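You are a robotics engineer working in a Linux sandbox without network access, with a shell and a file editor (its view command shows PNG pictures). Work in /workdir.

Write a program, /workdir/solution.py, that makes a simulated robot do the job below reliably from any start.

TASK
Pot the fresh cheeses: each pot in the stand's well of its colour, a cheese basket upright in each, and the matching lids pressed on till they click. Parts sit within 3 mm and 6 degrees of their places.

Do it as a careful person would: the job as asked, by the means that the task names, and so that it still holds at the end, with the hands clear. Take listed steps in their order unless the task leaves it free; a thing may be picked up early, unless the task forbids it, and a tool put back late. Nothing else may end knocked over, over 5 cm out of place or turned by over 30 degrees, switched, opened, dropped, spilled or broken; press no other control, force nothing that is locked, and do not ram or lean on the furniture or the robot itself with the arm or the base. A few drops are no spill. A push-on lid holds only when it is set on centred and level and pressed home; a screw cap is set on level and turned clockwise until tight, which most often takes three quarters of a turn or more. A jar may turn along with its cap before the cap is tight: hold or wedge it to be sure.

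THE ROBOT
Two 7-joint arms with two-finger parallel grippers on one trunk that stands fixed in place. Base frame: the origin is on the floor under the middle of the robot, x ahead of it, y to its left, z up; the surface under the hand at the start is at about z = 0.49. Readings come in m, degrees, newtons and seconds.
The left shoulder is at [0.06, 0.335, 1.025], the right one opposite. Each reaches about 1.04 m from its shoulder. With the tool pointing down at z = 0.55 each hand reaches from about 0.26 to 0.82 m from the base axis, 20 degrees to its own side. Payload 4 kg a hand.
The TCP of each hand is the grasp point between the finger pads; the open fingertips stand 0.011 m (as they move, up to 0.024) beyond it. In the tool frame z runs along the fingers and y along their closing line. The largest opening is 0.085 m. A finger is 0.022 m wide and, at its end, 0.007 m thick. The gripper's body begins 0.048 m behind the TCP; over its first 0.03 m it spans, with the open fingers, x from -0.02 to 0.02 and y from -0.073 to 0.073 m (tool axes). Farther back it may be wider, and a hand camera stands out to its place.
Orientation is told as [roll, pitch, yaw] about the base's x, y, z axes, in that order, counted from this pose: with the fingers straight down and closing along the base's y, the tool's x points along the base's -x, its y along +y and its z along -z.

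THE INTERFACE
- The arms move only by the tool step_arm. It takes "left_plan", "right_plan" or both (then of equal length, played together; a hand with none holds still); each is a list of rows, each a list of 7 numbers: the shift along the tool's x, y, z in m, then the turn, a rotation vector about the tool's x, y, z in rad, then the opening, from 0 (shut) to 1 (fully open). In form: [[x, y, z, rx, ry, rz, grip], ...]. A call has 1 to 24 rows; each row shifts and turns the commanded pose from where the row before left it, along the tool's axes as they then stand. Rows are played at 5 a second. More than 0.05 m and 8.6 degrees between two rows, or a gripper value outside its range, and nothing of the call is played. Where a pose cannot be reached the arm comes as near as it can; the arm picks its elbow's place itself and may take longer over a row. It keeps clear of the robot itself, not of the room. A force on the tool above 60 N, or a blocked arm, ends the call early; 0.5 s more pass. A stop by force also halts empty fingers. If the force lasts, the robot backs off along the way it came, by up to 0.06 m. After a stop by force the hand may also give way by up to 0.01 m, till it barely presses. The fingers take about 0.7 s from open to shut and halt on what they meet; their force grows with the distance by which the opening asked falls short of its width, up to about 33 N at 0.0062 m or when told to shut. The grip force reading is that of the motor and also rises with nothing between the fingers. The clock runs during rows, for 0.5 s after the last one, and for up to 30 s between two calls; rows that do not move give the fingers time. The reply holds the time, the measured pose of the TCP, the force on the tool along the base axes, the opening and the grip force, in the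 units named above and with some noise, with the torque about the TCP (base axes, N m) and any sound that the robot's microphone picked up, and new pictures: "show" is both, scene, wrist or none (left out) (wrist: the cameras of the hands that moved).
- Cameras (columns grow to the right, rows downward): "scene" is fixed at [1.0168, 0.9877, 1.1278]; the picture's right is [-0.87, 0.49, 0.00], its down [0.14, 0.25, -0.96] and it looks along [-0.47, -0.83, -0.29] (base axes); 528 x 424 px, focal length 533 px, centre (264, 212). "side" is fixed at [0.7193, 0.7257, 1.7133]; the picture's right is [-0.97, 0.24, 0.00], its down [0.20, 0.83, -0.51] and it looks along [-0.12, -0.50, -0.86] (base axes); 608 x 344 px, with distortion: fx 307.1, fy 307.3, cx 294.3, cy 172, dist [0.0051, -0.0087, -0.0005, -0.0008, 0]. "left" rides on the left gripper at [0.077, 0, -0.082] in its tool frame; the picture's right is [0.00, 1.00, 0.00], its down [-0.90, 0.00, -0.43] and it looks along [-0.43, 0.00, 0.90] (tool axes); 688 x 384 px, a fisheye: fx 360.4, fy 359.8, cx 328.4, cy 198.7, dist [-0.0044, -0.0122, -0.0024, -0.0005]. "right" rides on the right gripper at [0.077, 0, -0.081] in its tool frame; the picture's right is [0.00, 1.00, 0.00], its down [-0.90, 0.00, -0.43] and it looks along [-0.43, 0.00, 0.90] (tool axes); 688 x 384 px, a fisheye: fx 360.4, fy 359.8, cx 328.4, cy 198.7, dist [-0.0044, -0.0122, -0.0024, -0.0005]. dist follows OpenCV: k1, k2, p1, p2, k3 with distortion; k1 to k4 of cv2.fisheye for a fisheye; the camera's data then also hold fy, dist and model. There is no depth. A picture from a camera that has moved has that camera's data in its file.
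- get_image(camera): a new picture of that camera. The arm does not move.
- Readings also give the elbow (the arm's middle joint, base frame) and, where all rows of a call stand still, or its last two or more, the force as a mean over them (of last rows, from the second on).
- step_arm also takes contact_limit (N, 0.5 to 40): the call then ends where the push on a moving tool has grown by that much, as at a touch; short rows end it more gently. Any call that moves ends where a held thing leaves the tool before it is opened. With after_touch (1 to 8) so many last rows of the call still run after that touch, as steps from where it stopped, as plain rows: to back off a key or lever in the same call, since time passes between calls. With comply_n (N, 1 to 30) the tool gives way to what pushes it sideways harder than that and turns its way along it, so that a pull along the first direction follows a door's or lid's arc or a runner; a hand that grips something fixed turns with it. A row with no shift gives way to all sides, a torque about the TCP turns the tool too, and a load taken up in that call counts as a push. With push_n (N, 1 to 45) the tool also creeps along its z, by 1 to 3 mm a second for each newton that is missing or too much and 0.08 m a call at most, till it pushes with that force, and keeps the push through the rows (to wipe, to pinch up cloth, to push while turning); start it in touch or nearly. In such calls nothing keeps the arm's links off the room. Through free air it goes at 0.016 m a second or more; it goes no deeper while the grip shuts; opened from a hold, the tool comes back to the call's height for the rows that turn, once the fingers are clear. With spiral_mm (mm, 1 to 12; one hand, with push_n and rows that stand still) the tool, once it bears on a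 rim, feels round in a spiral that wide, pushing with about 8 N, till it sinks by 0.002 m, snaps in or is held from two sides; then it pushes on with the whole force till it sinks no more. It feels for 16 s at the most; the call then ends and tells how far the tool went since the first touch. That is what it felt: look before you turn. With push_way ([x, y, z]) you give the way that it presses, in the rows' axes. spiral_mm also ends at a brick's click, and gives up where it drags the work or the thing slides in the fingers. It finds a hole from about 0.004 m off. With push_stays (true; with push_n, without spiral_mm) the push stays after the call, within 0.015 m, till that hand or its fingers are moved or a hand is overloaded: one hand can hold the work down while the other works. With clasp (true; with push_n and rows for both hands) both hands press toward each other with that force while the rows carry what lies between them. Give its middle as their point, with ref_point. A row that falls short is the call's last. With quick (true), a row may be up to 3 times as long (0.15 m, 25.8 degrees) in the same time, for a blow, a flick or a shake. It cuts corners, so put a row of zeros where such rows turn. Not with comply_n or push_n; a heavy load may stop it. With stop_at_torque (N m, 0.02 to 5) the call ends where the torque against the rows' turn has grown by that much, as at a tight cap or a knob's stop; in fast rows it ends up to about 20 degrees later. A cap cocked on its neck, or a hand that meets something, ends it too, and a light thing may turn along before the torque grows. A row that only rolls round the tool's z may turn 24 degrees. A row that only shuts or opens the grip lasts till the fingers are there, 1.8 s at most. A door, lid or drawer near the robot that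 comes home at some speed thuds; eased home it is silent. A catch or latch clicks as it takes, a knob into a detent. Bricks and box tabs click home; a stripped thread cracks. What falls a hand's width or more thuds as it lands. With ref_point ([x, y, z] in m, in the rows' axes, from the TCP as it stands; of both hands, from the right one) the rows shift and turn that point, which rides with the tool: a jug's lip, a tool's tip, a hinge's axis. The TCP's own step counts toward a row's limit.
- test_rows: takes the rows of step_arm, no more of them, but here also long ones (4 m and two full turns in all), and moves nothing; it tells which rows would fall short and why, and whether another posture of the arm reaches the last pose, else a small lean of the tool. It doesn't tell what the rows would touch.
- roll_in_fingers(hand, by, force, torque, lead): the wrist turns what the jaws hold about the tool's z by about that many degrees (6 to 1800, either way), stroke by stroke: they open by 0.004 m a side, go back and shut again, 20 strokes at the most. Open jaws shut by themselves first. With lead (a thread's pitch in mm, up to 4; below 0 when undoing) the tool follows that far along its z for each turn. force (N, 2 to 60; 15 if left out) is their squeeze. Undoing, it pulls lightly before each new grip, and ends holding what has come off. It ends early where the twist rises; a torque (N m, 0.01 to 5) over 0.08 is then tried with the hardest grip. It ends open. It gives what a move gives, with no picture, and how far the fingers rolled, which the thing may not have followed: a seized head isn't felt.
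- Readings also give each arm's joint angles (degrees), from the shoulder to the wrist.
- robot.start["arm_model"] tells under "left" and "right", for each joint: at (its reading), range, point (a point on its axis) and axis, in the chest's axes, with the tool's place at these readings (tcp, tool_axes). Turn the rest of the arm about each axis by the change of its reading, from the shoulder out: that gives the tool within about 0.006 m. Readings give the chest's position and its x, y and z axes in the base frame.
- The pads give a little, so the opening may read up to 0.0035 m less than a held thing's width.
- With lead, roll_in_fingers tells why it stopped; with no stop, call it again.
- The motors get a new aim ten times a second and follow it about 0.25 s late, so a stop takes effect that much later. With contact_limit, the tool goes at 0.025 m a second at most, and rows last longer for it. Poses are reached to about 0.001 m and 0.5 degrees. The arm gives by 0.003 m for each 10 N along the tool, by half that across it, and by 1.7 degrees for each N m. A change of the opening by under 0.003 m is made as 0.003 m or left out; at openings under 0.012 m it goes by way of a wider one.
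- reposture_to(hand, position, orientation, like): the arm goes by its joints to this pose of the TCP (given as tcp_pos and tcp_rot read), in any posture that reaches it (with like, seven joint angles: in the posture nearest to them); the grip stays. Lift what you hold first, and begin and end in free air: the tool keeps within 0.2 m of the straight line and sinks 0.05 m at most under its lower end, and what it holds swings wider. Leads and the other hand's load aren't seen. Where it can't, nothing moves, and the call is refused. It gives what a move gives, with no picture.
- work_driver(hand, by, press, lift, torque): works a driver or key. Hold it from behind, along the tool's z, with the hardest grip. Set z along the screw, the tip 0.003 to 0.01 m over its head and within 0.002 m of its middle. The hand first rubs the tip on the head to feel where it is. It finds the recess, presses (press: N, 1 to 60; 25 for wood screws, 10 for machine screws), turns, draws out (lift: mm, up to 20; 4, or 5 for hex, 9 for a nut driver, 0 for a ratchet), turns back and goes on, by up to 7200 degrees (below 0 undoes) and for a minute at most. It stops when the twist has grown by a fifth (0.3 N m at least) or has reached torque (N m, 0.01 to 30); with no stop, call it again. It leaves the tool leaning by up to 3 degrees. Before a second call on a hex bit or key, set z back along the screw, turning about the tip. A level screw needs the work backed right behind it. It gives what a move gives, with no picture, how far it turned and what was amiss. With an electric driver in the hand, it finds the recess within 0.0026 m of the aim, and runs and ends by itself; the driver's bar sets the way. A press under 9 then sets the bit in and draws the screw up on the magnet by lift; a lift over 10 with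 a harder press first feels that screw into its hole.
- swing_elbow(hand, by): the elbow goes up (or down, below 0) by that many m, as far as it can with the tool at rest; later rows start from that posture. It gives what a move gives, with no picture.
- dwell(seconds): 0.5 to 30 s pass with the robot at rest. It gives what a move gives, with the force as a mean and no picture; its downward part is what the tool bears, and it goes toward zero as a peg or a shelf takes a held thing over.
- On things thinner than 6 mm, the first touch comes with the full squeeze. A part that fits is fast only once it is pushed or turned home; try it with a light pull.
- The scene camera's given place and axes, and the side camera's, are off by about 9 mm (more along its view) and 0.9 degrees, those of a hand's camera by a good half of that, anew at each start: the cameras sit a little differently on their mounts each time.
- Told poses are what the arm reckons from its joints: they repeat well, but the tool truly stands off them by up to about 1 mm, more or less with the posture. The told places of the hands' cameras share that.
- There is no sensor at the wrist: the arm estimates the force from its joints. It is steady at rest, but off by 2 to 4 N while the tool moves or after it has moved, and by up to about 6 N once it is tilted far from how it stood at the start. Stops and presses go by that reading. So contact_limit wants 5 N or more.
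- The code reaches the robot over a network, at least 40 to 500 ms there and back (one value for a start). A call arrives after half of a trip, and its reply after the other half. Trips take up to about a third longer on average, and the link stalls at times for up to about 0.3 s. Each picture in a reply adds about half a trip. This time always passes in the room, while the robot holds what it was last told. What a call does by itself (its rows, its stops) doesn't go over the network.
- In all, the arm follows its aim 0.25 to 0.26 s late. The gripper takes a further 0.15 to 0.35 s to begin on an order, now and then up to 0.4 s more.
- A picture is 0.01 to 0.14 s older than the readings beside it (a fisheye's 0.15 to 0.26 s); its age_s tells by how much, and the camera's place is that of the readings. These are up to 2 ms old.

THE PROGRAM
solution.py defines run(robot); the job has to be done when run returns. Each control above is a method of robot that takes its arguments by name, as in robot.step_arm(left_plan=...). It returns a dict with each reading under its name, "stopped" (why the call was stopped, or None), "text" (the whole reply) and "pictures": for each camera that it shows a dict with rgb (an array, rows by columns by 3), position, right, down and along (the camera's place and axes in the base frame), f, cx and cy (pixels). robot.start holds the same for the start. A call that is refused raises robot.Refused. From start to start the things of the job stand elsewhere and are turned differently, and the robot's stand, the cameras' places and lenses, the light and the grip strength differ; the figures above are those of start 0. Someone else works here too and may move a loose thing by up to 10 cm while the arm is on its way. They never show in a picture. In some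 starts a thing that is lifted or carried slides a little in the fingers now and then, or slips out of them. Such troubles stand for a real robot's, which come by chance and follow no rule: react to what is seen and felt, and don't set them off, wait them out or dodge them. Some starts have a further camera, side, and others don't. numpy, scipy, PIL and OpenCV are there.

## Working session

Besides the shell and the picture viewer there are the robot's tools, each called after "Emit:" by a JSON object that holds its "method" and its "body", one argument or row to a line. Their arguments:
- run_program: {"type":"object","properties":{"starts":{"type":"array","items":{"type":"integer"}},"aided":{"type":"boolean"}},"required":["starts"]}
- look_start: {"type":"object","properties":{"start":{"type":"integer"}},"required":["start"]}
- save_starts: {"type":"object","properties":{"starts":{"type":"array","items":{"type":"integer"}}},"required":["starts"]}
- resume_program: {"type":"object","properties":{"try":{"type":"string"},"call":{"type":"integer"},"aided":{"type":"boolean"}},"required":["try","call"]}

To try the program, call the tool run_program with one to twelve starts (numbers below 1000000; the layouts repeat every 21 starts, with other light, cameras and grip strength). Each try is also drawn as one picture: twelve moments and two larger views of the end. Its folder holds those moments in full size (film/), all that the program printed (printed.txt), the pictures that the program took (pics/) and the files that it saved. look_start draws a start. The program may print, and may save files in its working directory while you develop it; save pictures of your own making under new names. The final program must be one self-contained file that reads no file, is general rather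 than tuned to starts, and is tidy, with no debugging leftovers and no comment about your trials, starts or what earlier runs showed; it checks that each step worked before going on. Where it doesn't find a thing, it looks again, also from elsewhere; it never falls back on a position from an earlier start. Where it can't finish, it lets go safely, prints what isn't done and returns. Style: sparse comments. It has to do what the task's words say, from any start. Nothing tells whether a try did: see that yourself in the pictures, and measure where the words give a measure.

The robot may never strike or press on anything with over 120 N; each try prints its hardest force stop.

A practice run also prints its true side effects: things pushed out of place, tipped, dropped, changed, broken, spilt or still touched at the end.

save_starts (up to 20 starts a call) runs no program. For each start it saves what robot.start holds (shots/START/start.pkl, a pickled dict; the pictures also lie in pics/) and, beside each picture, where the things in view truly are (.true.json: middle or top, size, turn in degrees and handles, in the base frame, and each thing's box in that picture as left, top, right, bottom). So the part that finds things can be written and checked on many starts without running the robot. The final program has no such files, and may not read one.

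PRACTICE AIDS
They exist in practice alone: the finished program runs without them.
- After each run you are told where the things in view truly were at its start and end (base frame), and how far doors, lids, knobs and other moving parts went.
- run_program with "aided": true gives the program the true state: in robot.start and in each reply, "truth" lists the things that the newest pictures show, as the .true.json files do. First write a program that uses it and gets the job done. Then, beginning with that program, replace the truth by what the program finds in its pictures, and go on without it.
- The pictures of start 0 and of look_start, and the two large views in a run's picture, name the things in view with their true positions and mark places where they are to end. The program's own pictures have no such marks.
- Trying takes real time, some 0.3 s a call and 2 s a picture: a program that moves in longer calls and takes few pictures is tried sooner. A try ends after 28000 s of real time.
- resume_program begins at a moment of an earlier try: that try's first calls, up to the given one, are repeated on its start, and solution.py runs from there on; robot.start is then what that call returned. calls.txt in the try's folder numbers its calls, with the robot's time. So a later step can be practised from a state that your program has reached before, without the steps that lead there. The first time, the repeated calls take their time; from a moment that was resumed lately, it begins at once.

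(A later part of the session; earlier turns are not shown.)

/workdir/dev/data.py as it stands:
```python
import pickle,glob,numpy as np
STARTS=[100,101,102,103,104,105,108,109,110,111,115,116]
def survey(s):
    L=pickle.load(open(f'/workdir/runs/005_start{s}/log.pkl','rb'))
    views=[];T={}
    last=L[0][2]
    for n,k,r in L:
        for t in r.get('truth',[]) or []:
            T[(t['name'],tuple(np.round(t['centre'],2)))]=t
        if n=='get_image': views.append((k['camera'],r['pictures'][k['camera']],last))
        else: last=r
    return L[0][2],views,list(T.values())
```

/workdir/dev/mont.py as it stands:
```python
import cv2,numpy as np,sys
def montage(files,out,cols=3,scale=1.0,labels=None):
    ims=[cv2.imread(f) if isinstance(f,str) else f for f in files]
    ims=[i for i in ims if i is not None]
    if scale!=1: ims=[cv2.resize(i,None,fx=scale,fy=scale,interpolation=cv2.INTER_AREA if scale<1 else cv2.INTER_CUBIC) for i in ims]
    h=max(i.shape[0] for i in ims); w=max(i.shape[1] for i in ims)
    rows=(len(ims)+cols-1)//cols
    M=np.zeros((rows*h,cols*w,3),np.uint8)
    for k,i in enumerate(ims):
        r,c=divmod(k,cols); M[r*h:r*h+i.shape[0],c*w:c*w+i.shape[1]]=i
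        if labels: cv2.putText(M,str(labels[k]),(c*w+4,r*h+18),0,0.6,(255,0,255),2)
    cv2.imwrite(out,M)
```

```bash
cd /workdir; cat src/e_arm.py src/f_plan.py
```

```text
class Trouble(Exception):
    """A step did not go as planned; the job looks again and goes on."""


class OutOfReach(Trouble):
    """The arm did not get to the pose that it was sent to."""


def hand_points(*widths):
    """Points all over the fingers, the palm, the camera and the wrist, in the tool frame."""
    boxes = [box for width in widths for box in finger_boxes(width)]
    boxes += [np.array(box) for box in ([(-0.038, -0.045, -0.15), (0.038, 0.045, -0.063)],
                                        [(0.04, -0.025, -0.115), (0.098, 0.025, -0.07)],
                                        [(-0.048, -0.048, -0.22), (0.085, 0.048, -0.15)])]
    return np.array([p for box in boxes for p in itertools.product(*np.linspace(box.min(0), box.max(0), 3).T)])


class Arm:
    def __init__(self, robot, side):
        self.robot, self.side, self.reply = robot, side, robot.start
        model = robot.start["arm_model"][side]
        chest, axes = np.array(robot.start["chest position"]), np.array(robot.start["chest axes"])
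        self.shoulder, elbow, wrist, tcp = (chest + np.array(p) @ axes for p in (*model["point"][1::2], model["tcp"]))
        self.links = [np.linalg.norm(a - b) for a, b in ((elbow, self.shoulder), (wrist, elbow), (tcp, wrist))]
        self.sense, self.zero = -np.sign(np.dot(model["axis"][6], model["tool_axes"][2])), 0.0
        self.zero = model["at"][6] - self.roll(wrist - elbow, (np.array(model["tool_axes"]) @ axes).T)
        self.outward = 1 if side == "left" else -1
        self.aim, self.width, self.held, self.heard = self.pose(), OPENING, None, ""
        self.floor = self.aim[0][2] - 0.06
        self.mount, self.grey = np.zeros(6), np.float32([0.31, 0.32, 0.335])

    def read(self, name):
        return self.reply[f"{self.side}_{name}"]

    def pose(self):
        R = Rotation.from_euler("xyz", self.read("tcp_rot"), degrees=True).as_matrix() @ DOWN
        return np.array(self.read("tcp_pos")), R

    def roll(self, forearm, R):
        hinge = np.cross(forearm, R[..., 2])
        turned = np.degrees(np.arctan2(np.sum(hinge * R[..., 1], -1), np.sum(hinge * R[..., 0], -1)))
        return (self.zero + self.sense * turned + 180) % 360 - 180

    def posture(self, p, R):
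        """Distance from shoulder to wrist and the wrist's three joint angles, with the elbow up and a little out."""
        upper, fore, hand = self.links
        span = p - hand * R[..., 2] - self.shoulder
        stretch, line = np.linalg.norm(span, axis=-1, keepdims=True), unit(span)
        along, up = (upper ** 2 - fore ** 2 + stretch ** 2) / (2 * stretch), unit(UP - line * line[..., 2:])
        bend = 0.93 * up + 0.37 * self.outward * np.cross(up, line)
        forearm = span - along * line - np.sqrt(np.maximum(upper ** 2 - along ** 2, 0)) * bend
        yaw = angle(np.cross(bend, line), np.cross(forearm, R[..., 2]))
        return stretch[..., 0], yaw, angle(forearm, R[..., 2]), self.roll(forearm, R)

    def strain(self, p, R):
        """Zero for an easy pose, growing toward the arm's limits, infinite beyond them."""
        stretch, yaw, pitch, roll = self.posture(p, R)
        over = np.stack(np.broadcast_arrays(
            (stretch - sum(self.links[:2]) + 0.045) / 0.033, (0.46 - stretch) / 0.08, (yaw - 55) / 40, (pitch - 95) / 15,
            (42 - pitch) / 20, (np.abs(roll) - 90) / 55, (-self.outward * p[..., 1] - 0.16) / 0.15))
        return np.where(over.max(0) > 1, np.inf, (np.maximum(over, 0) ** 2).sum(0))

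    def lifted(self, p, R, held=None):
        """The position, raised till the hand and its load clear everything on the work top."""
        points = np.vstack([HAND, *([held.hull()] if held else [])])
        lowest = (R[..., 2, :] @ points.T).min(-1)
        return p + np.maximum(self.floor - lowest - p[..., 2], 0)[..., None] * UP

    def play(self, rows, **options):
        for first in range(0, len(rows), 24):
            plan = [[*map(float, row), self.width / OPENING] for row in rows[first:first + 24]]
            try:
                self.reply = self.robot.step_arm(**{f"{self.side}_plan": plan}, **options)
            except self.robot.Refused as refusal:
                self.aim = self.pose()
                raise Trouble(f"a move of the {self.side} arm was refused: {refusal}") from refusal
            self.heard += "".join(line for line in self.reply["text"].splitlines() if line.startswith("heard"))
            if self.reply["stopped"]:
                self.aim = self.pose()
                return False
        return True

    def follow(self, way, pace=0.04, **options):
        """Move through the poses in straight lines; tells whether nothing stopped the arm."""
        rows, (p0, R0) = [], self.aim
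        for p, R in way:
            v = rotvec(R0.T @ R)
            count = int(np.ceil(max(np.linalg.norm(p - p0) / pace, np.linalg.norm(v) / 0.145)))
            rows += [[*(p - p0) @ R0 @ turn(v * i / count) / count, *v / count] for i in range(count)]
            p0, R0 = p, R
        self.aim = way[-1]
        return self.play(rows + [np.zeros(6)], **options)

    def off_by(self, p, R):
        at, turned = self.pose()
        return np.linalg.norm(at - p) + 0.1 * np.linalg.norm(rotvec(turned.T @ R))

    def move(self, way):
        """Follow the way through free air and make sure of its end."""
        for _ in range(3):
            if not self.follow(way):
                raise Trouble(f"the {self.side} arm was stopped: {self.reply['stopped']}")
            self.check_load()
            self.aim, way = self.pose(), way[-1:]
            if self.off_by(*way[0]) < 0.004:
                return
        raise OutOfReach(f"the {self.side} arm fell short")

    def travel(self, p, R):
        """Go to the pose above everything, turning the wrist the way that keeps it within its range."""
        p0, R0 = self.aim
        (lean0, twist0), (lean, twist) = lean_twist(R0), lean_twist(R)
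        routes = []
        for end, dip in itertools.product(twist + 2 * np.pi * np.arange(-1, 2), (0, 0.5, 1)):
            count = 3 + int(max(abs(end - twist0), np.linalg.norm(lean - lean0)) / 0.55)
            s = np.linspace(0, 1, count)[:, None]
            turns = attitude((lean0 + (lean - lean0) * s) * (1 - dip * np.sin(np.pi * s)), twist0 + (end - twist0) * s)
            places = self.lifted(p0 + (p - p0) * s, turns, self.held)
            roll = np.unwrap(self.posture(places, turns)[3], period=360)
            overrun = abs(roll[-1] - roll[0] + self.read("joint angles")[6]) / 30
            routes.append((overrun + dip + np.minimum(self.strain(places, turns), 4).max(), list(zip(places, turns))))
        self.move(min(routes, key=lambda route: route[0])[1] + [(p, R)])

    def feel(self, way):
        """Follow the way slowly, or till something is touched; tells whether the hand got to its end."""
        return self.follow(way, pace=0.01, contact_limit=9)

    def push(self, force, **options):
        """Press straight down on what the hand or its load touches."""
        self.play(np.zeros((8, 6)), push_n=force, push_way=list(map(float, -UP @ self.aim[1])), **options)
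        self.aim = self.pose()

    def snapped(self):
        return "snap" in self.heard

    def holding(self):
        return self.held is not None and self.read("grip_width") > self.width + 0.004

    def check_load(self):
        if self.held and not self.holding():
            raise Trouble(f"the {self.held} slipped out of the fingers")

    def grip(self, width):
        self.width = min(width, OPENING)
        self.play([np.zeros(6)])

    def look(self):
        return View(self.robot.get_image(camera=self.side)["pictures"][self.side], self)

    def observe(self, target, distance, facing=180, slant=0):
        """Look at the target from about this distance, side and slant, or as near to that as is easy."""
        out, options = unit((target - self.shoulder) * [1, 1, 0]), []
        for extra, twist in itertools.product(range(0, 50, 10), range(facing - 90, facing + 91, 15)):
            gaze = unit(np.tan(np.radians(extra)) * out + np.tan(np.radians(slant)) * heading(twist) - UP)
            R = attitude(swing(-UP, gaze), np.radians(twist)) @ turn(swing(GAZE, UP))
            p = self.lifted(target - distance * gaze - R @ LENS, R, self.held)
            options.append((self.strain(p, R) + extra / 15 + abs(twist - facing) / 45, p, R))
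        cost, p, R = min(options, key=lambda option: option[0])
        if cost == np.inf:
            return []
        try:
            self.travel(p, R)
        except Trouble:
            if self.held:
                raise
        return [self.look()]

    def wound(self):
        """Whether the arm has drifted far from its usual posture."""
        joints = self.read("joint angles")
        return abs(joints[0]) > 100 or joints[1] < -5 or not -100 < joints[2] < 20 or abs(joints[4]) > 110 or joints[5] < 5

    def park(self):
        """Draw back beside the shoulder, where the other arm has room, and unwind if need be."""
        p, R = self.shoulder + [0.37, 0.14 * self.outward, 0.06], attitude(np.zeros(3), np.pi)
        if self.off_by(p, R) > 0.01:
            with contextlib.suppress(Trouble):
                self.travel(p, R)
        if self.wound() and self.pose()[0][2] > self.floor + 0.1:
            with contextlib.suppress(self.robot.Refused):
                self.reply = self.robot.reposture_to(hand=self.side, position=list(map(float, p)), orientation=[0, 0, 180],
                                                     like=[0, 20, -25, 90, 10, 80, float(self.posture(p, R)[3])])
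            self.aim = self.pose()
            note('unwound', self.side, self.read("joint angles"))


HAND = hand_points(OPENING, 0.0)


WIDTH = {"pot": 0.058, "basket": 0.044, "lid": 0.059}
ENTRY = {"pot": 0.014, "basket": 0.046, "lid": 0.019}
# Height of the pinch on the thing, how far the fingertips reach past it, and the cost of so shallow a grip.
GRIPS = {"pot": ((0.0415, 0.017, 0), (0.0415, 0.011, 0.8), (0.0415, 0.005, 3)),
         "basket": ((0.047, 0.008, 0), (0.036, 0.013, 0), (0.036, 0.008, 0.8), (0.036, 0.004, 3), (0.02, 0.005, 3)),
         "lid": ((0.0125, 0.0075, 0), (0.0135, 0.006, 0.2), (0.014, 0.004, 0.5))}
FOOT_GRIPS = {"pot": ((0.016, 0.011, 0), (0.01, 0.005, 3)),
              "basket": ((0.02, 0.012, 0), (0.012, 0.005, 3)),
              "lid": ((0.007, 0.0075, 0), (0.005, 0.005, 0.5), (0.003, 0.003, 3))}
SKEWS = [sign * skew for skew in (10, 20, 30, 45, 60, 75, 90, 105, 120, 135, 150, 165) for sign in (1, -1)] + [180]
TWISTS = turn(np.radians(np.arange(0, 360, 10))[:, None] * UP)
ROOMY, TIGHT = 0.02, 0.008
HAND_AROUND = {(kind, spare): hand_points(WIDTH[kind], WIDTH[kind] + spare) for kind in KINDS for spare in (ROOMY, TIGHT)}
STANDOFF = 0.1

Place = collections.namedtuple("Place", "cost p R goal well", defaults=(None,) * 4)
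NOWHERE = Place(np.inf)


def in_hand(thing, skew, height, bite):
    """The thing in the tool frame, gripped across its axis with the tool skewed from it by that many degrees."""
    axis = turn([0, np.radians(skew), 0]) @ -UP
    pinch = (fingertip(WIDTH[thing.kind]) - bite) * UP
    return Thing(thing.kind, thing.colour, pinch - axis * (height - thing.shape.height / 2), axis)


def aligned(held, axis):
    """The tool's attitudes, all round this axis, that bring the held thing into line with it."""
    return turn(swing(UP, axis)) @ TWISTS @ turn(swing(held.axis, UP))


def last_bit(held):
    """How far short of its seat the thing has to be let go, so that the fingertips stay off the rim that takes it."""
    if held.kind == "lid":
        return 0.0
    width = WIDTH[held.kind]
    tips = np.array(list(itertools.product((-0.011, 0.011), (-width / 2, width / 2), [fingertip(width)])))
    return max(ENTRY[held.kind] + 0.0025 - ((tips - held.point(0)) @ held.axis).min(), 0.0)


class Planner:
    """Chooses hands, grips and places. A thing that cannot go straight home is set down in between."""

    def __init__(self, scene, arms):
        self.scene, self.arms = scene, arms
        self.avoided, self.detours = [], 0

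    def hover(self, arm, p, R, held):
        """Where the camera sees the place past the held thing."""
        return arm.lifted(p + 0.07 * UP - 0.035 * unit(R[..., 0] * [1, 1, 0]), R, held)

    def standoff(self, arm, p, R):
        return arm.lifted(p - STANDOFF * R[..., 2], R)

    def cheapest(self, arm, costs, places, attitudes, hand, skip):
        """Of these poses, the best one in which the hand has room: its cost and its index."""
        best = np.inf, None
        for i in np.argsort(costs)[:150]:
            if costs[i] >= best[0]:
                break
            p, R = places[i], attitudes[i]
            below, beside = self.scene.clearance(np.vstack([p + (hand - back * UP) @ R.T for back in (0, 0.03)]), skip)
            if below > 0.002 and beside > 0.002:
                repeats = sum(side == arm.side and np.linalg.norm(p - q) < 0.03 and np.trace(R.T @ Q) > 2.7
                              for side, q, Q in self.avoided)
                tight = 1.5 * ramp(beside, 0.016, 0.002) ** 2 + ramp(below, 0.0045, 0.002)
                best = min(best, (costs[i] + tight + 2 * repeats, i))
        return best

    def grasp(self, arm, thing, held, spare):
        """The best pose from which the arm takes the thing so that it is held like this."""
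        R = aligned(held, thing.axis)
        p, gaze = thing.centre - R @ held.centre, R @ GAZE
        costs = arm.strain(p, R) + arm.strain(self.standoff(arm, p, R), R) + arm.strain(arm.lifted(p, R, held), R)
        costs += (np.maximum(angle(gaze, -UP) - 30, 0) / 40) ** 2 + 0.3 * np.maximum(gaze[:, 0], 0)
        costs[R[:, 2, 2] > -0.5] = np.inf
        cost, i = self.cheapest(arm, costs, p, R, HAND_AROUND[thing.kind, spare], [thing])
        return Place(cost, p[i], R[i]) if cost < np.inf else NOWHERE

    def release(self, arm, held, centres, costs, attitudes, skip, also=()):
        """The best of these places for the held thing's middle, in the best of these attitudes; also: points that need room too."""
        R = np.tile(attitudes, (len(centres), 1, 1))
        p = np.repeat(centres, len(attitudes), 0) - R @ held.centre
        costs = np.ravel(costs) + arm.strain(p, R) + arm.strain(self.hover(arm, p, R, held), R)
        costs[R[:, 2, 2] > -0.4] = np.inf
        cost, i = self.cheapest(arm, costs, p, R, np.vstack([HAND_AROUND[held.kind, ROOMY], *also]), skip)
        return Place(cost, p[i], R[i], held.moved(p[i], R[i])) if cost < np.inf else NOWHERE

    def into(self, arm, held, well, attitudes, thing=None):
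        goal, skew, gap = seat(held.kind, well), angle(held.axis, -UP), last_bit(held)
        if skew > 38 or gap > 0.016:
            return NOWHERE
        costs = (skew / 22) ** 2 + 0.3 * np.maximum((attitudes @ GAZE)[:, 0], 0)
        place = self.release(arm, held, [goal.centre + gap * UP], costs, attitudes, [thing, *self.scene.stack(well)])
        return place._replace(goal=goal, well=well) if place.goal else NOWHERE

    def relays(self, thing):
        """A few free spots within easy reach of both arms, with their costs."""
        points, costs = self.scene.spots(thing)
        R = np.broadcast_to(attitude(np.zeros(3), np.pi), (len(points), 3, 3))
        costs = costs + sum(np.minimum(arm.strain(points + height * UP, R), 2) for arm in self.arms for height in (0.03, 0.15))
        chosen = []
        for i in np.argsort(costs):
            if len(chosen) < 12 and all(np.linalg.norm(points[i] - points[j]) > 0.06 for j in chosen):
                chosen.append(i)
        return points[chosen], costs[chosen]

    def aside(self, arm, held, relays, thing=None):
        """The best place in between: upright if the grip allows, else lying so that it can be stood up next, else on its head."""
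        (points, costs), skew = relays, angle(held.axis, -UP)
        if not len(points):
            return NOWHERE
        standing = NOWHERE
        if not 66 < skew < 155:
            axis, price = (UP, 2.5 + self.detours + (skew / 60) ** 2) if skew < 90 else (-UP, 15 + 3 * self.detours)
            standing = self.release(arm, held, points + held.shape.height / 2 * UP, np.repeat(costs + price, len(TWISTS)),
                                    aligned(held, axis), [thing])
        if standing.cost < 7 or not 25 < skew < 155:
            return standing
        lying = Thing(held.kind, held.colour, np.zeros(3), [1, 0, 0]).lay().rest_on(0)
        R, next_R = min(aligned(held, lying.axis), key=lambda option: option[2, 2]), attitude([0, 0.7, 0], 0)
        centres, onward = (points + lying.centre)[:, None], (TWISTS @ next_R)[None]
        later = np.min([other.strain(centres, onward) + other.strain(centres + 0.1 * UP, onward) for other in self.arms], axis=0)
        extra = costs[:, None] + 7 + 2 * self.detours + ((skew - 90) / 45) ** 2 + later
        next_hand = held.centre + (HAND_AROUND[held.kind, ROOMY] - 0.02 * UP) @ next_R.T @ R
        laid = self.release(arm, held, centres[:, 0], extra, TWISTS @ R, [thing], [next_hand])
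        return min(standing, laid, key=lambda place: place.cost)

    def place(self, arm, held, relays, thing=None):
        """Where to take the held thing: home if that is easy enough."""
        homes = [self.into(arm, held, well, aligned(held, UP), thing) for well in self.scene.ready(held.kind, held.colour)]
        best = min([NOWHERE, *homes], key=lambda place: place.cost)
        return best if best.cost < 2.5 else min(best, self.aside(arm, held, relays, thing), key=lambda place: place.cost)

    def adjust(self, arm, place):
        """The same place for the thing as it sits in the fingers now, with the least turn of the hand."""
        R = (turn(swing(place.R @ arm.held.axis, place.goal.axis)) @ place.R)[None]
        if place.well:
            return self.into(arm, arm.held, place.well, R)
        return self.release(arm, arm.held, [place.goal.centre], 0, R, [])

    def pick(self, thing, spare):
        """The arm and pose for the grip that brings the thing furthest on its way, or None."""
        best, relays = (np.inf, None), self.relays(thing)
        grips = (FOOT_GRIPS if thing.axis[2] < -0.5 else GRIPS)[thing.kind]
        for skew, (height, bite, shallow), arm in itertools.product([0, *SKEWS], grips, self.arms):
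            held = in_hand(thing, skew, height, bite)
            grasp = self.grasp(arm, thing, held, spare)
            cost = grasp.cost + shallow + 0.3 * (abs(skew) > 40 and height > 0.045)
            if cost + (0 if abs(skew) < 38 else 2.5 if abs(skew) < 66 else 7) < best[0]:
                cost += self.place(arm, held, relays, thing).cost
                if cost < best[0]:
                    best = cost, (arm, grasp.p, grasp.R)
        note('pick', thing, best[0])
        return best[1]
```

```bash
cd /workdir; cat src/g_job.py; cat dev/tail.py
```

```text
class Job:
    def __init__(self, robot):
        self.arms = self.left, self.right = Arm(robot, "left"), Arm(robot, "right")
        self.scene = self.planner = self.upset = self.busy = self.bias = None
        self.clicked, self.tries = set(), collections.Counter()

    def use(self, arm):
        (self.right if arm is self.left else self.left).park()
        if arm.wound():
            arm.park()
        return arm

    def find_stand(self):
        """Scan from the height at which the hands start till the stand's wells show."""
        for arm, x, y in ((self.left, 0.6, 0.18), (self.left, 0.55, 0.3), (self.left, 0.7, 0.1), (self.left, 0.6, 0.5),
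                          (self.right, 0.6, -0.05), (self.right, 0.6, -0.25)):
            views = self.use(arm).observe(np.array([x, y, arm.floor - 0.2]), 0.33)
            wells = find_wells(views, arm.floor - np.arange(0.08, 0.42, 0.01))
            if wells:
                return arm, wells
        raise Trouble("the stand is nowhere to be seen")

    def survey(self):
        """Measure the stand, both camera mounts and all the parts together."""
        first, wells = self.find_stand()
        scene = self.scene = Scene(wells)
        self.planner = Planner(scene, self.arms)
        views = []
        for arm in sorted(self.arms, key=lambda arm: arm is not first):
            self.use(arm).floor = scene.board + 0.125
            target = scene.stand_frame()[0] + [0, 0 if arm is first else 0.13 * arm.outward, 0.02]
            own = [view for distance, facing, slant in ((0.29, 180, 33), (0.23, 120, 0), (0.28, 50, 30))
                   for view in arm.observe(target, distance, facing * arm.outward, slant)]
            if arm is first:
                fit([[well] for well in wells], own, COARSE + FINE, LEVEL, arms=[arm])
                scene.square_up()
            fit([wells], own, FINE if arm is first else COARSE + FINE, LEVEL * (arm is first), arms=[arm])
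            views += own + self.sweep(arm)
        scene.detect(views)
        fit([wells] + [[thing] for thing in scene.loose], views, FINE, LEVEL, scene.everything(), self.arms)
        for thing in scene.loose:
            scene.settle(thing, views)
        scene.chart(views)
        for arm in self.arms:
            arm.floor = scene.board + 0.11
        note('calibrated', [arm.mount for arm in self.arms], scene.board, len(views), [str(t) for t in scene.loose if not t.settled])

    def sweep(self, arm, spread=1.0):
        """Pictures from above of the arm's half of the work top."""
        middle = self.scene.stand_frame()[0]
        corners = np.array([(0.13, 0.12, 0), (0.13, 0.36, 0), (-0.11, 0.36, 0), (-0.11, 0.12, 0)]) * [1, arm.outward, 1]
        self.use(arm)
        return [view for corner in corners for view in arm.observe(middle + spread * corner, 0.36)]

    def inspect(self, arm, place):
        """Look over a place from three sides and bring the scene up to date."""
        place = np.array([*place[:2], self.scene.board + 0.02])
        views = [view for facing, slant in ((180, 25), (140, 0), (90, 25))
                 for view in arm.observe(place, 0.3, facing * arm.outward, slant)]
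        for view in views if arm.held else ():
            view.hide(arm.held.moved(*view.tool))
        self.scene.update(views)

    def in_fingers(self, view, held):
        """Where the view shows the thing that was about so in the hand: the pose, its score and the old pose's."""
        (p, R), others = view.tool, self.scene.wells + self.scene.seated
        rocks = held.kind == "pot"
        freedom = np.kron(np.eye(2), R) @ np.diag([0.01, 0.001 + 0.003 * rocks, 0.01, 0.02 + 0.15 * rocks, 0.2, 0])
        before, usual = held.moved(p, R).match([view], others)
        if usual < 12:
            return held, 0.0, 0.0
        slips = itertools.product((-0.005, 0, 0.006, 0.012), (0, 0.15, -0.15), [COARSE[2:]])
        options = []
        for drop, tilt, reaches in ((0, 0, FINE[2:]), (0, 0, FINE), *slips):
            thing = Thing(held.kind, held.colour, held.centre, turn([0, tilt, 0]) @ held.axis).moved(p - drop * UP, R)
            fit([[thing]], [view], reaches, freedom, others)
            score, count = thing.match([view], others)
            options.append((thing.seen_from(p, R), score / (1 + max(usual - count, 0) / (2 * count + 6))))
        return *max(options, key=lambda option: option[1] - 10 * option[0].apart(held)), before

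    def approach(self, arm, thing, p, R, spare):
        """Bring the open fingers round the thing, watching it on the way; gives its pose in the tool frame."""
        scene, held = self.scene, thing.seen_from(p, R)
        self.use(arm).width = WIDTH[thing.kind] + spare
        arm.travel(self.planner.standoff(arm, p, R), R)
        for stops in ((0.075, 0.045), ()):
            view = arm.look()
            if not scene.confirm(thing, view):
                raise Trouble(f"the {thing} is not where it was")
            if scene.surprises(view, thing.centre):
                raise Trouble(f"something new lies next to the {thing}")
            R = turn(swing(R @ held.axis, thing.axis)) @ R
            p = thing.centre - R @ held.centre
            if stops:
                arm.move([(p - back * R[:, 2], R) for back in stops])
        if not arm.feel([(p - 0.037 * R[:, 2], R), (p, R)]):
            raise Trouble(f"the hand met something on its way to the {thing}")
        return thing.seen_from(*arm.pose())

    def pick(self, arm, thing, p, R, spare):
        held, width = self.approach(arm, thing, p, R, spare), WIDTH[thing.kind]
        seen, score, _ = self.in_fingers(arm.look(), held)
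        note('around', thing, held.centre, held.axis, seen.centre - held.centre, seen.axis - held.axis, score)
        if score < 0.35 or np.linalg.norm(seen.centre - held.centre) > 0.007:
            raise Trouble(f"the {thing} is not between the fingers")
        arm.grip(width - 0.014)
        if not -0.009 < arm.read("grip_width") - width < 0.004:
            raise Trouble(f"the fingers did not close on the {thing}")
        self.scene.loose.remove(thing)
        self.scene.carried = [thing]
        self.clicked -= {thing.colour} if thing.kind == "lid" else set()
        if not (thing.settled and seen.apart(held) < 0.004):
            held = seen
        # Later pictures are read against this one, which cancels the camera's own error.
        self.bias = seen.centre - held.centre, seen.axis - held.axis
        arm.held = Thing(held.kind, held.colour, held.centre * [1, 0, 1], unit(held.axis * [1, 0, 1]))
        p, R = arm.aim
        arm.move([(p + 0.015 * UP, R), (arm.lifted(p - 0.06 * R[:, 2], R, arm.held), R)])

    def load_shifted(self, arm, view):
        """See how the thing sits in the fingers now; tells whether it has slid. It is then hidden in the view."""
        held, (shift, tilt) = arm.held, self.bias
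        arm.check_load()
        expected = Thing(held.kind, held.colour, held.centre + shift, unit(held.axis + tilt))
        seen, score, before = self.in_fingers(view, expected)
        note('load', held, seen.centre - expected.centre, seen.axis - expected.axis, score, arm.read("grip_width"), held.centre, held.axis)
        slid = seen.apart(expected) > 0.0022 and score > max(before + 0.2, 0.35)
        if slid:
            arm.held = Thing(held.kind, held.colour, seen.centre - shift, unit(seen.axis - tilt))
            note('SLID', held)
        view.hide(arm.held.moved(*view.tool))
        return slid

    def put(self, arm):
        """Set the held thing down: in its place if the arm can, else in between."""
        planner = self.planner
        for attempt in range(6):
            place = (planner.place if attempt < 4 else planner.aside)(arm, arm.held, planner.relays(None))
            if place.goal is None:
                break
            note('put', place.goal, place.goal.centre, place.goal.axis, place.cost, place.well)
            self.busy, goal = (arm, place.goal.centre), None
            with contextlib.suppress(OutOfReach):
                goal = self.hover(arm, place) and self.lower(arm, place)
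            if not (goal and goal.axis[2] > 0.5):
                planner.avoided.append((arm.side, place.p, place.R))
            if goal:
                planner.detours = 0 if place.well else planner.detours + 1
                return self.let_go(arm, goal, place.well)
        raise Trouble(f"the {arm.held} could not be set down")

    def hover(self, arm, place):
        """Bring the held thing above the place; tells whether that is still as it was."""
        arm.travel(self.planner.hover(arm, place.p, place.R, arm.held), place.R)
        view = arm.look()
        self.load_shifted(arm, view)
        if self.scene.follow_stand([view]) if place.well else not self.scene.surprises(view, place.goal.centre):
            return True
        self.inspect(arm, place.goal.centre)
        return False

    def lower(self, arm, place):
        """Bring the held thing down the last way by feel; gives where it then is, or None if it does not get there."""
        touches = 0
        for _ in range(6):
            place = self.planner.adjust(arm, place)
            if place.goal is None or touches == 2:
                return None
            p, R, entry = place.p, place.R, ENTRY[arm.held.kind] - last_bit(arm.held) if place.well else 0.004
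            above, middle = p + (entry + 0.009) * UP, p + R @ arm.held.centre
            arm.move([(np.array([*p[:2], max(arm.aim[0][2], above[2])]), R), (above, R)])
            view = arm.look()
            if self.load_shifted(arm, view):
                continue
            if place.well:
                score, count = self.scene.stand_match(self.scene.wells + self.scene.seated, [view])
                note('near', score, count)
                if count > 40 and score < 0.2:
                    return None
            error = (middle - arm.held.moved(*arm.pose()).centre) * [1, 1, 0]
            arm.aim, arm.heard = arm.pose(), ""
            arm.feel([(above * UP + (arm.aim[0] + error) * [1, 1, 0] - 0.003 * UP, arm.aim[1]),
                      (p * UP + (arm.aim[0] + error) * [1, 1, 0] - 0.0015 * UP, arm.aim[1])])
            note('lowered', error, arm.pose()[0][2] - p[2], arm.read("ft_force"), bool(arm.reply["stopped"]), arm.heard)
            if not place.well:
                return place.goal
            for options in ({}, {"spiral_mm": 4}):
                if arm.held.kind == "lid" and not arm.snapped() and 0.0035 < arm.pose()[0][2] - p[2] < 0.01:
                    arm.push(10, **options)
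                    note('spiral', options, arm.pose()[0] - p, arm.reply["stopped"])
            if arm.snapped():
                return place.goal
            self.load_shifted(arm, arm.look())
            now = arm.held.moved(*arm.pose())
            if now.centre[2] - middle[2] < 0.0035 and np.linalg.norm(now.centre - middle) < 0.006 and angle(now.axis, UP) < 8:
                return place.goal
            touches += 1
            arm.move([(arm.aim[0] + (entry + 0.009) * UP, R)])
        return None

    def let_go(self, arm, goal, well):
        scene, (p, R) = self.scene, arm.aim
        arm.grip(WIDTH[goal.kind] + 0.016)
        arm.held, scene.carried, goal.settled = None, [], True
        (scene.seated if well else scene.loose).append(goal)
        if well and arm.snapped():
            self.clicked.add(goal.colour)
        arm.move([(p - 0.04 * R[:, 2], R), (self.planner.standoff(arm, p, R), R)])
        view = arm.look()
        if not well:
            if not scene.confirm(goal, view):
                raise Trouble(f"the {goal} did not stay where it was put")
        elif not (scene.follow_stand([view]) and scene.sits_right(goal, [view])):
            raise Trouble(f"the {goal} does not sit right")

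    def press(self, lid):
        """Push on the lid's middle with the shut fingertips, harder each time, till it clicks."""
        options, top = [], lid.point(lid.shape.height)
        for arm, lean in itertools.product(self.arms, (0, 0.15, 0.3, 0.45)):
            R = turn(swing(-UP, unit(lean * unit((top - arm.shoulder) * [1, 1, 0]) - UP))) @ TWISTS @ DOWN
            p = top - fingertip(0) * R[:, :, 2] + 0.011 * lean * UP
            costs = arm.strain(p, R) + arm.strain(self.planner.standoff(arm, p, R), R) + 6 * lean + 0.3 * (R @ GAZE)[:, 0]
            costs += 0.1 * np.linalg.norm(rotvec(R @ arm.aim[1].T), axis=1) + np.linalg.norm(arm.aim[0] - top)
            options.append((costs.min(), arm, p[costs.argmin()], R[costs.argmin()]))
        cost, arm, p, R = min(options, key=lambda option: option[0])
        if cost == np.inf:
            raise Trouble(f"the {lid} is out of reach")
        self.busy, before = (arm, top), lid.centre
        self.use(arm).travel(self.planner.standoff(arm, p, R), R)
        view = arm.look()
        if not (self.scene.follow_stand([view]) and self.scene.sits_right(lid, [view])):
            raise Trouble(f"the {lid} is not where it was")
        p = p + lid.centre - before
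        arm.width, arm.heard = 0.0, ""
        arm.move([(p + 0.04 * UP, R)])
        arm.grip(0.0)
        arm.move([(p + 0.01 * UP, R)])
        arm.feel([(p - 0.002 * UP, R)])
        for force in (20, 32, 45):
            if not arm.snapped():
                arm.push(force)
                note('press', lid, force, arm.pose()[0] - p, arm.read("ft_force"), arm.heard, arm.reply["stopped"])
        if arm.snapped():
            self.clicked.add(lid.colour)
        arm.move([(p + 0.05 * UP, R)])
        if not arm.snapped():
            raise Trouble(f"the {lid} did not click")

    def ditch(self, arm):
        """Set down what the hand holds, on a free spot if it can get to one."""
        place = self.planner.aside(arm, arm.held, self.planner.relays(None))
        if place.goal is not None:
            with contextlib.suppress(Trouble):
                arm.travel(self.planner.hover(arm, place.p, place.R, arm.held), place.R)
                arm.move([(place.p + 0.04 * UP, place.R)])
        p, R = arm.pose()
        if arm.holding():
            arm.feel([(p - (arm.held.moved(p, R).hull()[:, 2].min() - self.scene.table + 0.01) * UP, R)])
        self.busy = arm, p

    def recover(self):
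        """Free the hand, rise clear and look over the place where things went wrong."""
        arm, self.upset = self.busy[0], False
        arm.aim = arm.pose()
        if arm.holding():
            self.ditch(arm)
        arm.held, self.scene.carried, arm.aim = None, [], arm.pose()
        p, R = arm.aim
        arm.grip(arm.read("grip_width") + 0.016)
        arm.follow([(arm.lifted(p - 0.05 * R[:, 2], R), R)])
        arm.aim, arm.width = arm.pose(), OPENING
        self.inspect(self.use(arm), p)
        if np.linalg.norm((self.busy[1] - p)[:2]) > 0.12:
            self.inspect(arm, self.busy[1])
        if not self.scene.complete():
            self.inspect(arm, self.scene.stand_frame()[0])

    def unclicked(self):
        return [part for part in self.scene.seated if part.kind == "lid" and part.colour not in self.clicked]

    def allowed(self, key, limit):
        self.tries[key] += 1
        return self.tries[key] <= limit

    def carry(self, thing, spare):
        """Take the thing a step on its way, opening the fingers this much wider than it; tells whether that can be done."""
        plan = self.planner.pick(thing, spare)
        if not (plan and self.allowed(str(thing), 40 if thing.kind == "basket" else 14)):
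            return False
        arm, p, R = plan
        self.busy = arm, thing.centre
        self.planner.avoided.append((arm.side, p, R))
        self.pick(arm, thing, p, R, spare)
        self.planner.avoided.pop()
        self.put(arm)
        return True

    def advance(self, kind):
        """Take the next step with things of this kind; tells whether there was one."""
        scene = self.scene
        for lid in self.unclicked():
            if self.allowed(lid, 2):
                self.press(lid)
                return True
            if self.allowed(("reseat", lid.colour), 2):
                scene.seated.remove(lid)
                scene.loose.append(lid)
                return True
        things = [thing for thing in scene.loose if thing.kind == kind and scene.ready(kind, thing.colour)]
        things.sort(key=lambda thing: np.linalg.norm(thing.centre - scene.stand_frame()[0]))
        if any(self.carry(thing, spare) for spare in (ROOMY, TIGHT) for thing in things):
            return True
        for gap, other in sorted(((thing.distance(other.hull()).min(), other) for thing in things for other in scene.loose
                                  if other not in things), key=lambda pair: pair[0]):
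            if gap < 0.05 and self.allowed(("make room", kind), 4) and self.carry(other, ROOMY):
                return True
        if scene.ready(kind) and self.allowed(("search", kind), 3):
            scene.loose = [thing for thing in scene.loose if thing not in things]
            spread = 0.7 + 0.25 * self.tries["search", kind]
            scene.update([view for arm in self.arms for view in self.sweep(arm, spread)])
            if not scene.complete():
                self.inspect(self.use(self.arms[self.tries["search", kind] % 2]), scene.stand_frame()[0])
            return True
        return False

    def stage(self, kind):
        """Bring every thing of this kind to its place."""
        for _ in range(60):
            try:
                if self.upset:
                    self.recover()
                if not self.advance(kind):
                    return
            except Trouble as trouble:
                note('TROUBLE', trouble)
                self.upset = True

    def undone(self):
        scene = self.scene
        left = [f"no {kind} at the {well.colour} well" for well in scene.wells for kind in KINDS[len(scene.stack(well)):]]
        return left + [f"the {lid} has not clicked" for lid in self.unclicked()]

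    def work(self):
        self.survey()
        for _ in range(3):
            for kind in KINDS:
                self.stage(kind)
            self.inspect(self.use(self.left), self.scene.stand_frame()[0])
            if not self.undone():
                break
        return self.undone()


def run(robot):
    job = Job(robot)
    try:
        undone = job.work()
    except Exception as error:
        note(traceback.format_exc())
        undone = [f"stopped by {error!r}", *(job.undone() if job.scene else ["nothing is potted"])]
    with contextlib.suppress(Trouble, robot.Refused):
        if any(arm.held for arm in job.arms):
            job.recover()
        for arm in job.arms:
            arm.park()
    print("Not done: " + "; ".join(undone) if undone else "All four cheeses are potted.")


import pickle, time, traceback
np.set_printoptions(linewidth=220, precision=4, suppress=True)
_log = open('notes.txt', 'w'); _R = []
def note(*a):
    f = lambda x: '%.4f' % x if isinstance(x, (float, np.floating)) else str(x)
    print('[%d %.0f]' % (len(_R[0].log) - 1, _R[0].t) if _R else '', *map(f, a), file=_log, flush=True)
class Rec:
    def __init__(s, robot):
        s._r = robot; s.start = robot.start; s.Refused = robot.Refused; s.log = [('start', {}, robot.start)]; s.t0 = time.time(); s.t = 0
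    def __getattr__(s, n):
        f = getattr(s._r, n)
        def g(**k):
            r = f(**k); s.t = r.get('time_s', s.t)
            q = dict(r); q['pictures'] = {c: {**p, 'rgb': cv2.imencode('.png', p['rgb'])[1]} for c, p in r.get('pictures', {}).items()}
            s.log.append((n, k, q))
            x = [l for l in r.get('text', '').split('\n') if n != 'get_image' and l and not l.startswith(('left_', 'right_', 'chest', 'time_s', 'left joints', 'right joints', 'taken', 'stops so far'))]
            if x or r.get('stopped'): note('   reply', [l[:150] for l in x])
            return r
        return g
_run = run
def run(robot):
    r = Rec(robot); _R.append(r)
    try: _run(r)
    except Exception:
        note(traceback.format_exc()); print('CRASH', traceback.format_exc().strip().split('\n')[-1])
    pickle.dump(r.log, open('log.pkl', 'wb')); note('real', round(time.time() - r.t0), 'cpu', round(time.process_time()))
```

```bash
cd /workdir; ls runs | tail -15; ls runs/018_start455; sed -n 205,240p runs/018_start455/calls.txt | cut -c1-220; cat dev/lib.py; cat dev/show.sh
```

```text
017_start427
017_start428
017_start429
018_start441
018_start447
018_start451
018_start452
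018_start453
018_start454
018_start455
018_start456
018_start457
018_start458
018_start459
018_start460
calls.txt
film
film.png
log.pkl
notes.txt
pics
printed.txt
solution.py
205 327.0 s get_image
206 332.9 s step_arm
207 337.9 s step_arm
208 338.0 s get_image
209 339.5 s step_arm
210 339.6 s get_image
211 341.3 s step_arm
212 342.5 s step_arm
213 343.9 s step_arm
214 347.8 s step_arm
215 347.9 s get_image
216 350.4 s step_arm
217 350.4 s get_image
218 353.5 s step_arm
219 353.6 s get_image
220 357.4 s step_arm
221 357.5 s get_image
222 359.0 s step_arm
223 359.1 s get_image
224 360.8 s step_arm
225 362.1 s step_arm
226 363.5 s step_arm
227 367.5 s step_arm
228 367.6 s get_image
229 370.0 s step_arm
230 370.1 s get_image
231 373.2 s step_arm
232 373.2 s get_image
233 377.3 s step_arm
234 377.4 s get_image
235 378.8 s step_arm
236 378.9 s get_image
237 380.6 s step_arm
238 381.8 s step_arm
239 383.1 s step_arm
240 387.1 s step_arm
import sys,glob,pickle,types,numpy as np,cv2
sys.path.insert(0,'/workdir/dev')
np.set_printoptions(linewidth=220,precision=3,suppress=True)
for f in sorted(glob.glob('/workdir/src/*.py')): exec(compile(open(f).read(),f,'exec'))
from data import *
from mont import montage
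class FakeArm:
    def __init__(s,side): s.side=side; s.mount=np.zeros(6); s.grey=np.float32([.31,.32,.335])
    def read(s,n): return s.reply[f'{s.side}_{n}']
    def pose(s): return np.array(s.read("tcp_pos")), Rotation.from_euler("xyz", s.read("tcp_rot"), degrees=True).as_matrix() @ DOWN
def load(s):
    st,V,T=survey(s); arms={k:FakeArm(k) for k in('left','right')}; out=[]
    for side,p,r in V:
        arms[side].reply=r; out.append(View(p,arms[side]))
    return arms,out,T
PAL=dict(red=(0,0,255),yellow=(0,255,255),green=(0,200,0),blue=(255,80,0),white=(255,255,255),board=(70,70,70),wood=(60,100,140))
def labels(v):
    im=sum(v.layers[k][...,None]/255*np.array(c) for k,c in PAL.items())
    im=np.uint8(np.clip(im,0,255)); im[v.free==0]=v.rgb[...,::-1][v.free==0]//2+np.uint8([60,0,60]); return im
def true_things(T):
    out=[]
    st=[t for t in T if t['name']=='pot stand'][0]
    Rz=turn(UP*np.radians(st['yaw']+90)); c=np.array(st['centre']); c[2]=0.805
    for col,(dx,dy) in dict(blue=(-1,-1),red=(-1,1),yellow=(1,-1),green=(1,1)).items():
        out.append(Thing('well',col,c+Rz@[dx*0.046,dy*0.048,0]))
    for t in T:
        n=t['name']
        if 'basket' in n: out.append(Thing('basket','white',t['centre']))
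        elif n.endswith('lid'): out.append(Thing('lid',n.split()[0],t['centre']))
        elif n.endswith('pot'): out.append(Thing('pot',n.split()[0],t['centre']))
        else: continue
        out[-1].truth=t
    return out
def draw(v,things,reach=None,others=(),scale=1):
    im=cv2.resize(v.rgb[...,::-1].copy(),None,fx=scale,fy=scale,interpolation=cv2.INTER_CUBIC)
    P=lambda X:np.int32(np.round(((v.project(X)+.5)*scale-.5)))
    for t in things:
        if angle(t.centre-v.place,v.axes[:,2])>58: continue
        X,o,_=t.contour(v,others)
        for u in P(X): cv2.circle(im,tuple(map(int,u)),1,(255,0,255),-1)
        if reach:
            X,o,g,m=t.edges(v,reach,others)
            for u,k in zip(P(X+o*g[:,None]),m):
                if k>0.15: cv2.circle(im,tuple(map(int,u)),1,(255,255,0) if k>.4 else (0,0,0),-1)
    return im
VERB=False
def note(*a):
    if VERB: print(*[('%.4f'%x if isinstance(x,(float,np.floating)) else x) for x in a])
import re
class Run:
    """A logged try: views by call number, with the mounts that its notes give."""
    def __init__(s,name):
        s.dir=glob.glob(f'/workdir/runs/{name}*')[0]; s.log=pickle.load(open(s.dir+'/log.pkl','rb')); s.notes=open(s.dir+'/notes.txt').read()
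        s.arms={k:FakeArm(k) for k in('left','right')}
        m=re.search(r'calibrated \[array\((\[.*?\])\), array\((\[.*?\])\)\] ([\d.]+)',s.notes)
        if m: s.arms['left'].mount=np.array(eval(m[1])); s.arms['right'].mount=np.array(eval(m[2])); s.board=float(m[3])
    def reply(s,i):
        while 'left_tcp_pos' not in s.log[i][2]: i-=1
        return s.log[i][2]
    def view(s,i):
        n,k,r=s.log[i]; side=k['camera']; p=dict(r['pictures'][side]); p['rgb']=cv2.imdecode(p['rgb'],1)
        s.arms[side].reply=s.reply(i); return View(p,s.arms[side])
    def pics(s): return [i for i,(n,k,r) in enumerate(s.log) if n=='get_image']
    def truth(s,i): return s.log[i][2].get('truth')
def true_scene(r,i):
    """Scene from the logged truth up to call i (parts taken as upright)."""
    T=r.truth(i); st=None
    for j in range(i,-1,-1):
        st=[t for t in r.truth(j) or [] if t['name']=='pot stand']
        if st: break
    things=true_things([t for t in T if t['name']!='pot stand']+st); sc=Scene(things[:4])
    side=r.log[i][1].get('camera','left'); a=r.arms[side]; a.reply=r.reply(i); p=a.pose()[0]; sc.inhand=None
    for t in sorted(things[4:],key=lambda t:t.centre[2]):
        w=min(sc.wells,key=lambda w:np.linalg.norm((w.centre-t.centre)[:2]))
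        if np.linalg.norm((w.centre-t.centre)[:2])<0.004 and abs(t.centre[2]-(0.798+SEAT[t.kind]+t.shape.height/2))<0.003: sc.seated.append(t)
        elif np.linalg.norm(t.centre-p)<0.055 and t.centre[2]>0.83: sc.inhand=t
        else: sc.loose.append(t)
    return sc
show(){ awk -v a=$2 -v b=$3 '{ if (match($0,/^\[[0-9]+/)) n=substr($0,2,RLENGTH-1)+0; if (n>=a && n<=b) print substr($0,1,170)}' runs/$1/notes.txt | grep -v "reply \['stops so far[^,]*,[^,]*\]" | grep -E "\] +(${4:-pick|put|try|TROUBLE|DROP|SLID|confirm|around|lowered})" | head -${5:-40}; echo; }
```

```bash
cd /workdir; f=$(find runs/018_start455 -name notes.txt); awk -F'[][ ]' '$2>=195 && $2<=262' $f | grep -v "update\|seated\|try" | cut -c1-230 | head -50
```

```text
[196 311] load basket [-0.0033  0.0006  0.0142] [0.2017 0.0015 0.1558] 0.7841 0.0435 [-0.0061 -0.      0.0163] [-0.7071  0.      0.7071]
[196 311] SLID basket
[196 311] TROUBLE the basket could not be set down
[197 313]    reply ["stopped in row 4 (right hand): the force on the tool changed by as much as was asked; the commanded pose now lies on the row's line, as far along as t"]
[205 327] stand [-0.0009  0.0007  0.    ] 0.8442 626.0000
[205 327] pick basket 4.2156
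[208 338] confirm basket [ 0.0005 -0.0007  0.    ] 0.8785 86
[210 340] confirm basket [-0.0001 -0.0002  0.    ] 0.8755 86
[211 341]    reply ["stopped in row 3 (left hand): the force on the tool changed by as much as was asked; the commanded pose now lies on the row's line, as far along as th"]
[211 341] TROUBLE the hand met something on its way to the basket
[219 354] stand [ 0.0009 -0.0003  0.    ] 0.7909 723.0000
[219 354] pick basket 6.1944
[221 357] confirm basket [ 0.0001 -0.0002  0.    ] 0.8794 86
[223 359] confirm basket [-0.0002  0.0003  0.    ] 0.8714 86
[224 361]    reply ["stopped in row 3 (left hand): the force on the tool changed by as much as was asked; the commanded pose now lies on the row's line, as far along as th"]
[224 361] TROUBLE the hand met something on its way to the basket
[232 373] stand [-0.0001 -0.0002  0.    ] 0.8160 700.0000
[232 373] pick basket 8.1947
[234 377] confirm basket [ 0.0001 -0.      0.    ] 0.8863 86
[236 379] confirm basket [ 0.     -0.0001  0.    ] 0.8552 86
[237 381]    reply ["stopped in row 3 (left hand): the force on the tool changed by as much as was asked; the commanded pose now lies on the row's line, as far along as th"]
[237 381] TROUBLE the hand met something on its way to the basket
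[245 393] stand [0.0002 0.0001 0.    ] 0.8172 711.0000
[245 393] pick basket 9.0327
[247 401] unwound left [-26.6, 12.2, -6.3, 85.7, 1.3, 82.5, 20.4]
[249 406] confirm basket [-0.0004  0.0009  0.    ] 0.8550 86
[251 407] confirm basket [-0.0001 -0.0003  0.    ] 0.8129 134
[253 410] around basket [-0.0079  0.      0.0078] [ 1.     -0.0024 -0.    ] [-0.0007  0.0003  0.0008] [-0.0003 -0.     -0.0257] 0.8223
[255 413] put basket [ 0.56   -0.08    0.8056] [0.1736 0.9848 0.    ] 9.0325 None
[257 415] load basket [0.0003 0.0004 0.0005] [0.0003 0.     0.0273] 0.7691 0.0431 [-0.0079  0.      0.0078] [ 1. -0. -0.]
[259 417] load basket [-0.0004  0.0004  0.0012] [0.0003 0.     0.0239] 0.7488 0.0431 [-0.0079  0.      0.0078] [ 1. -0. -0.]
[260 419] lowered [ 0.0005 -0.0007 -0.    ] 0.0006 [-0.3, 0.6, 2.0] False 
```

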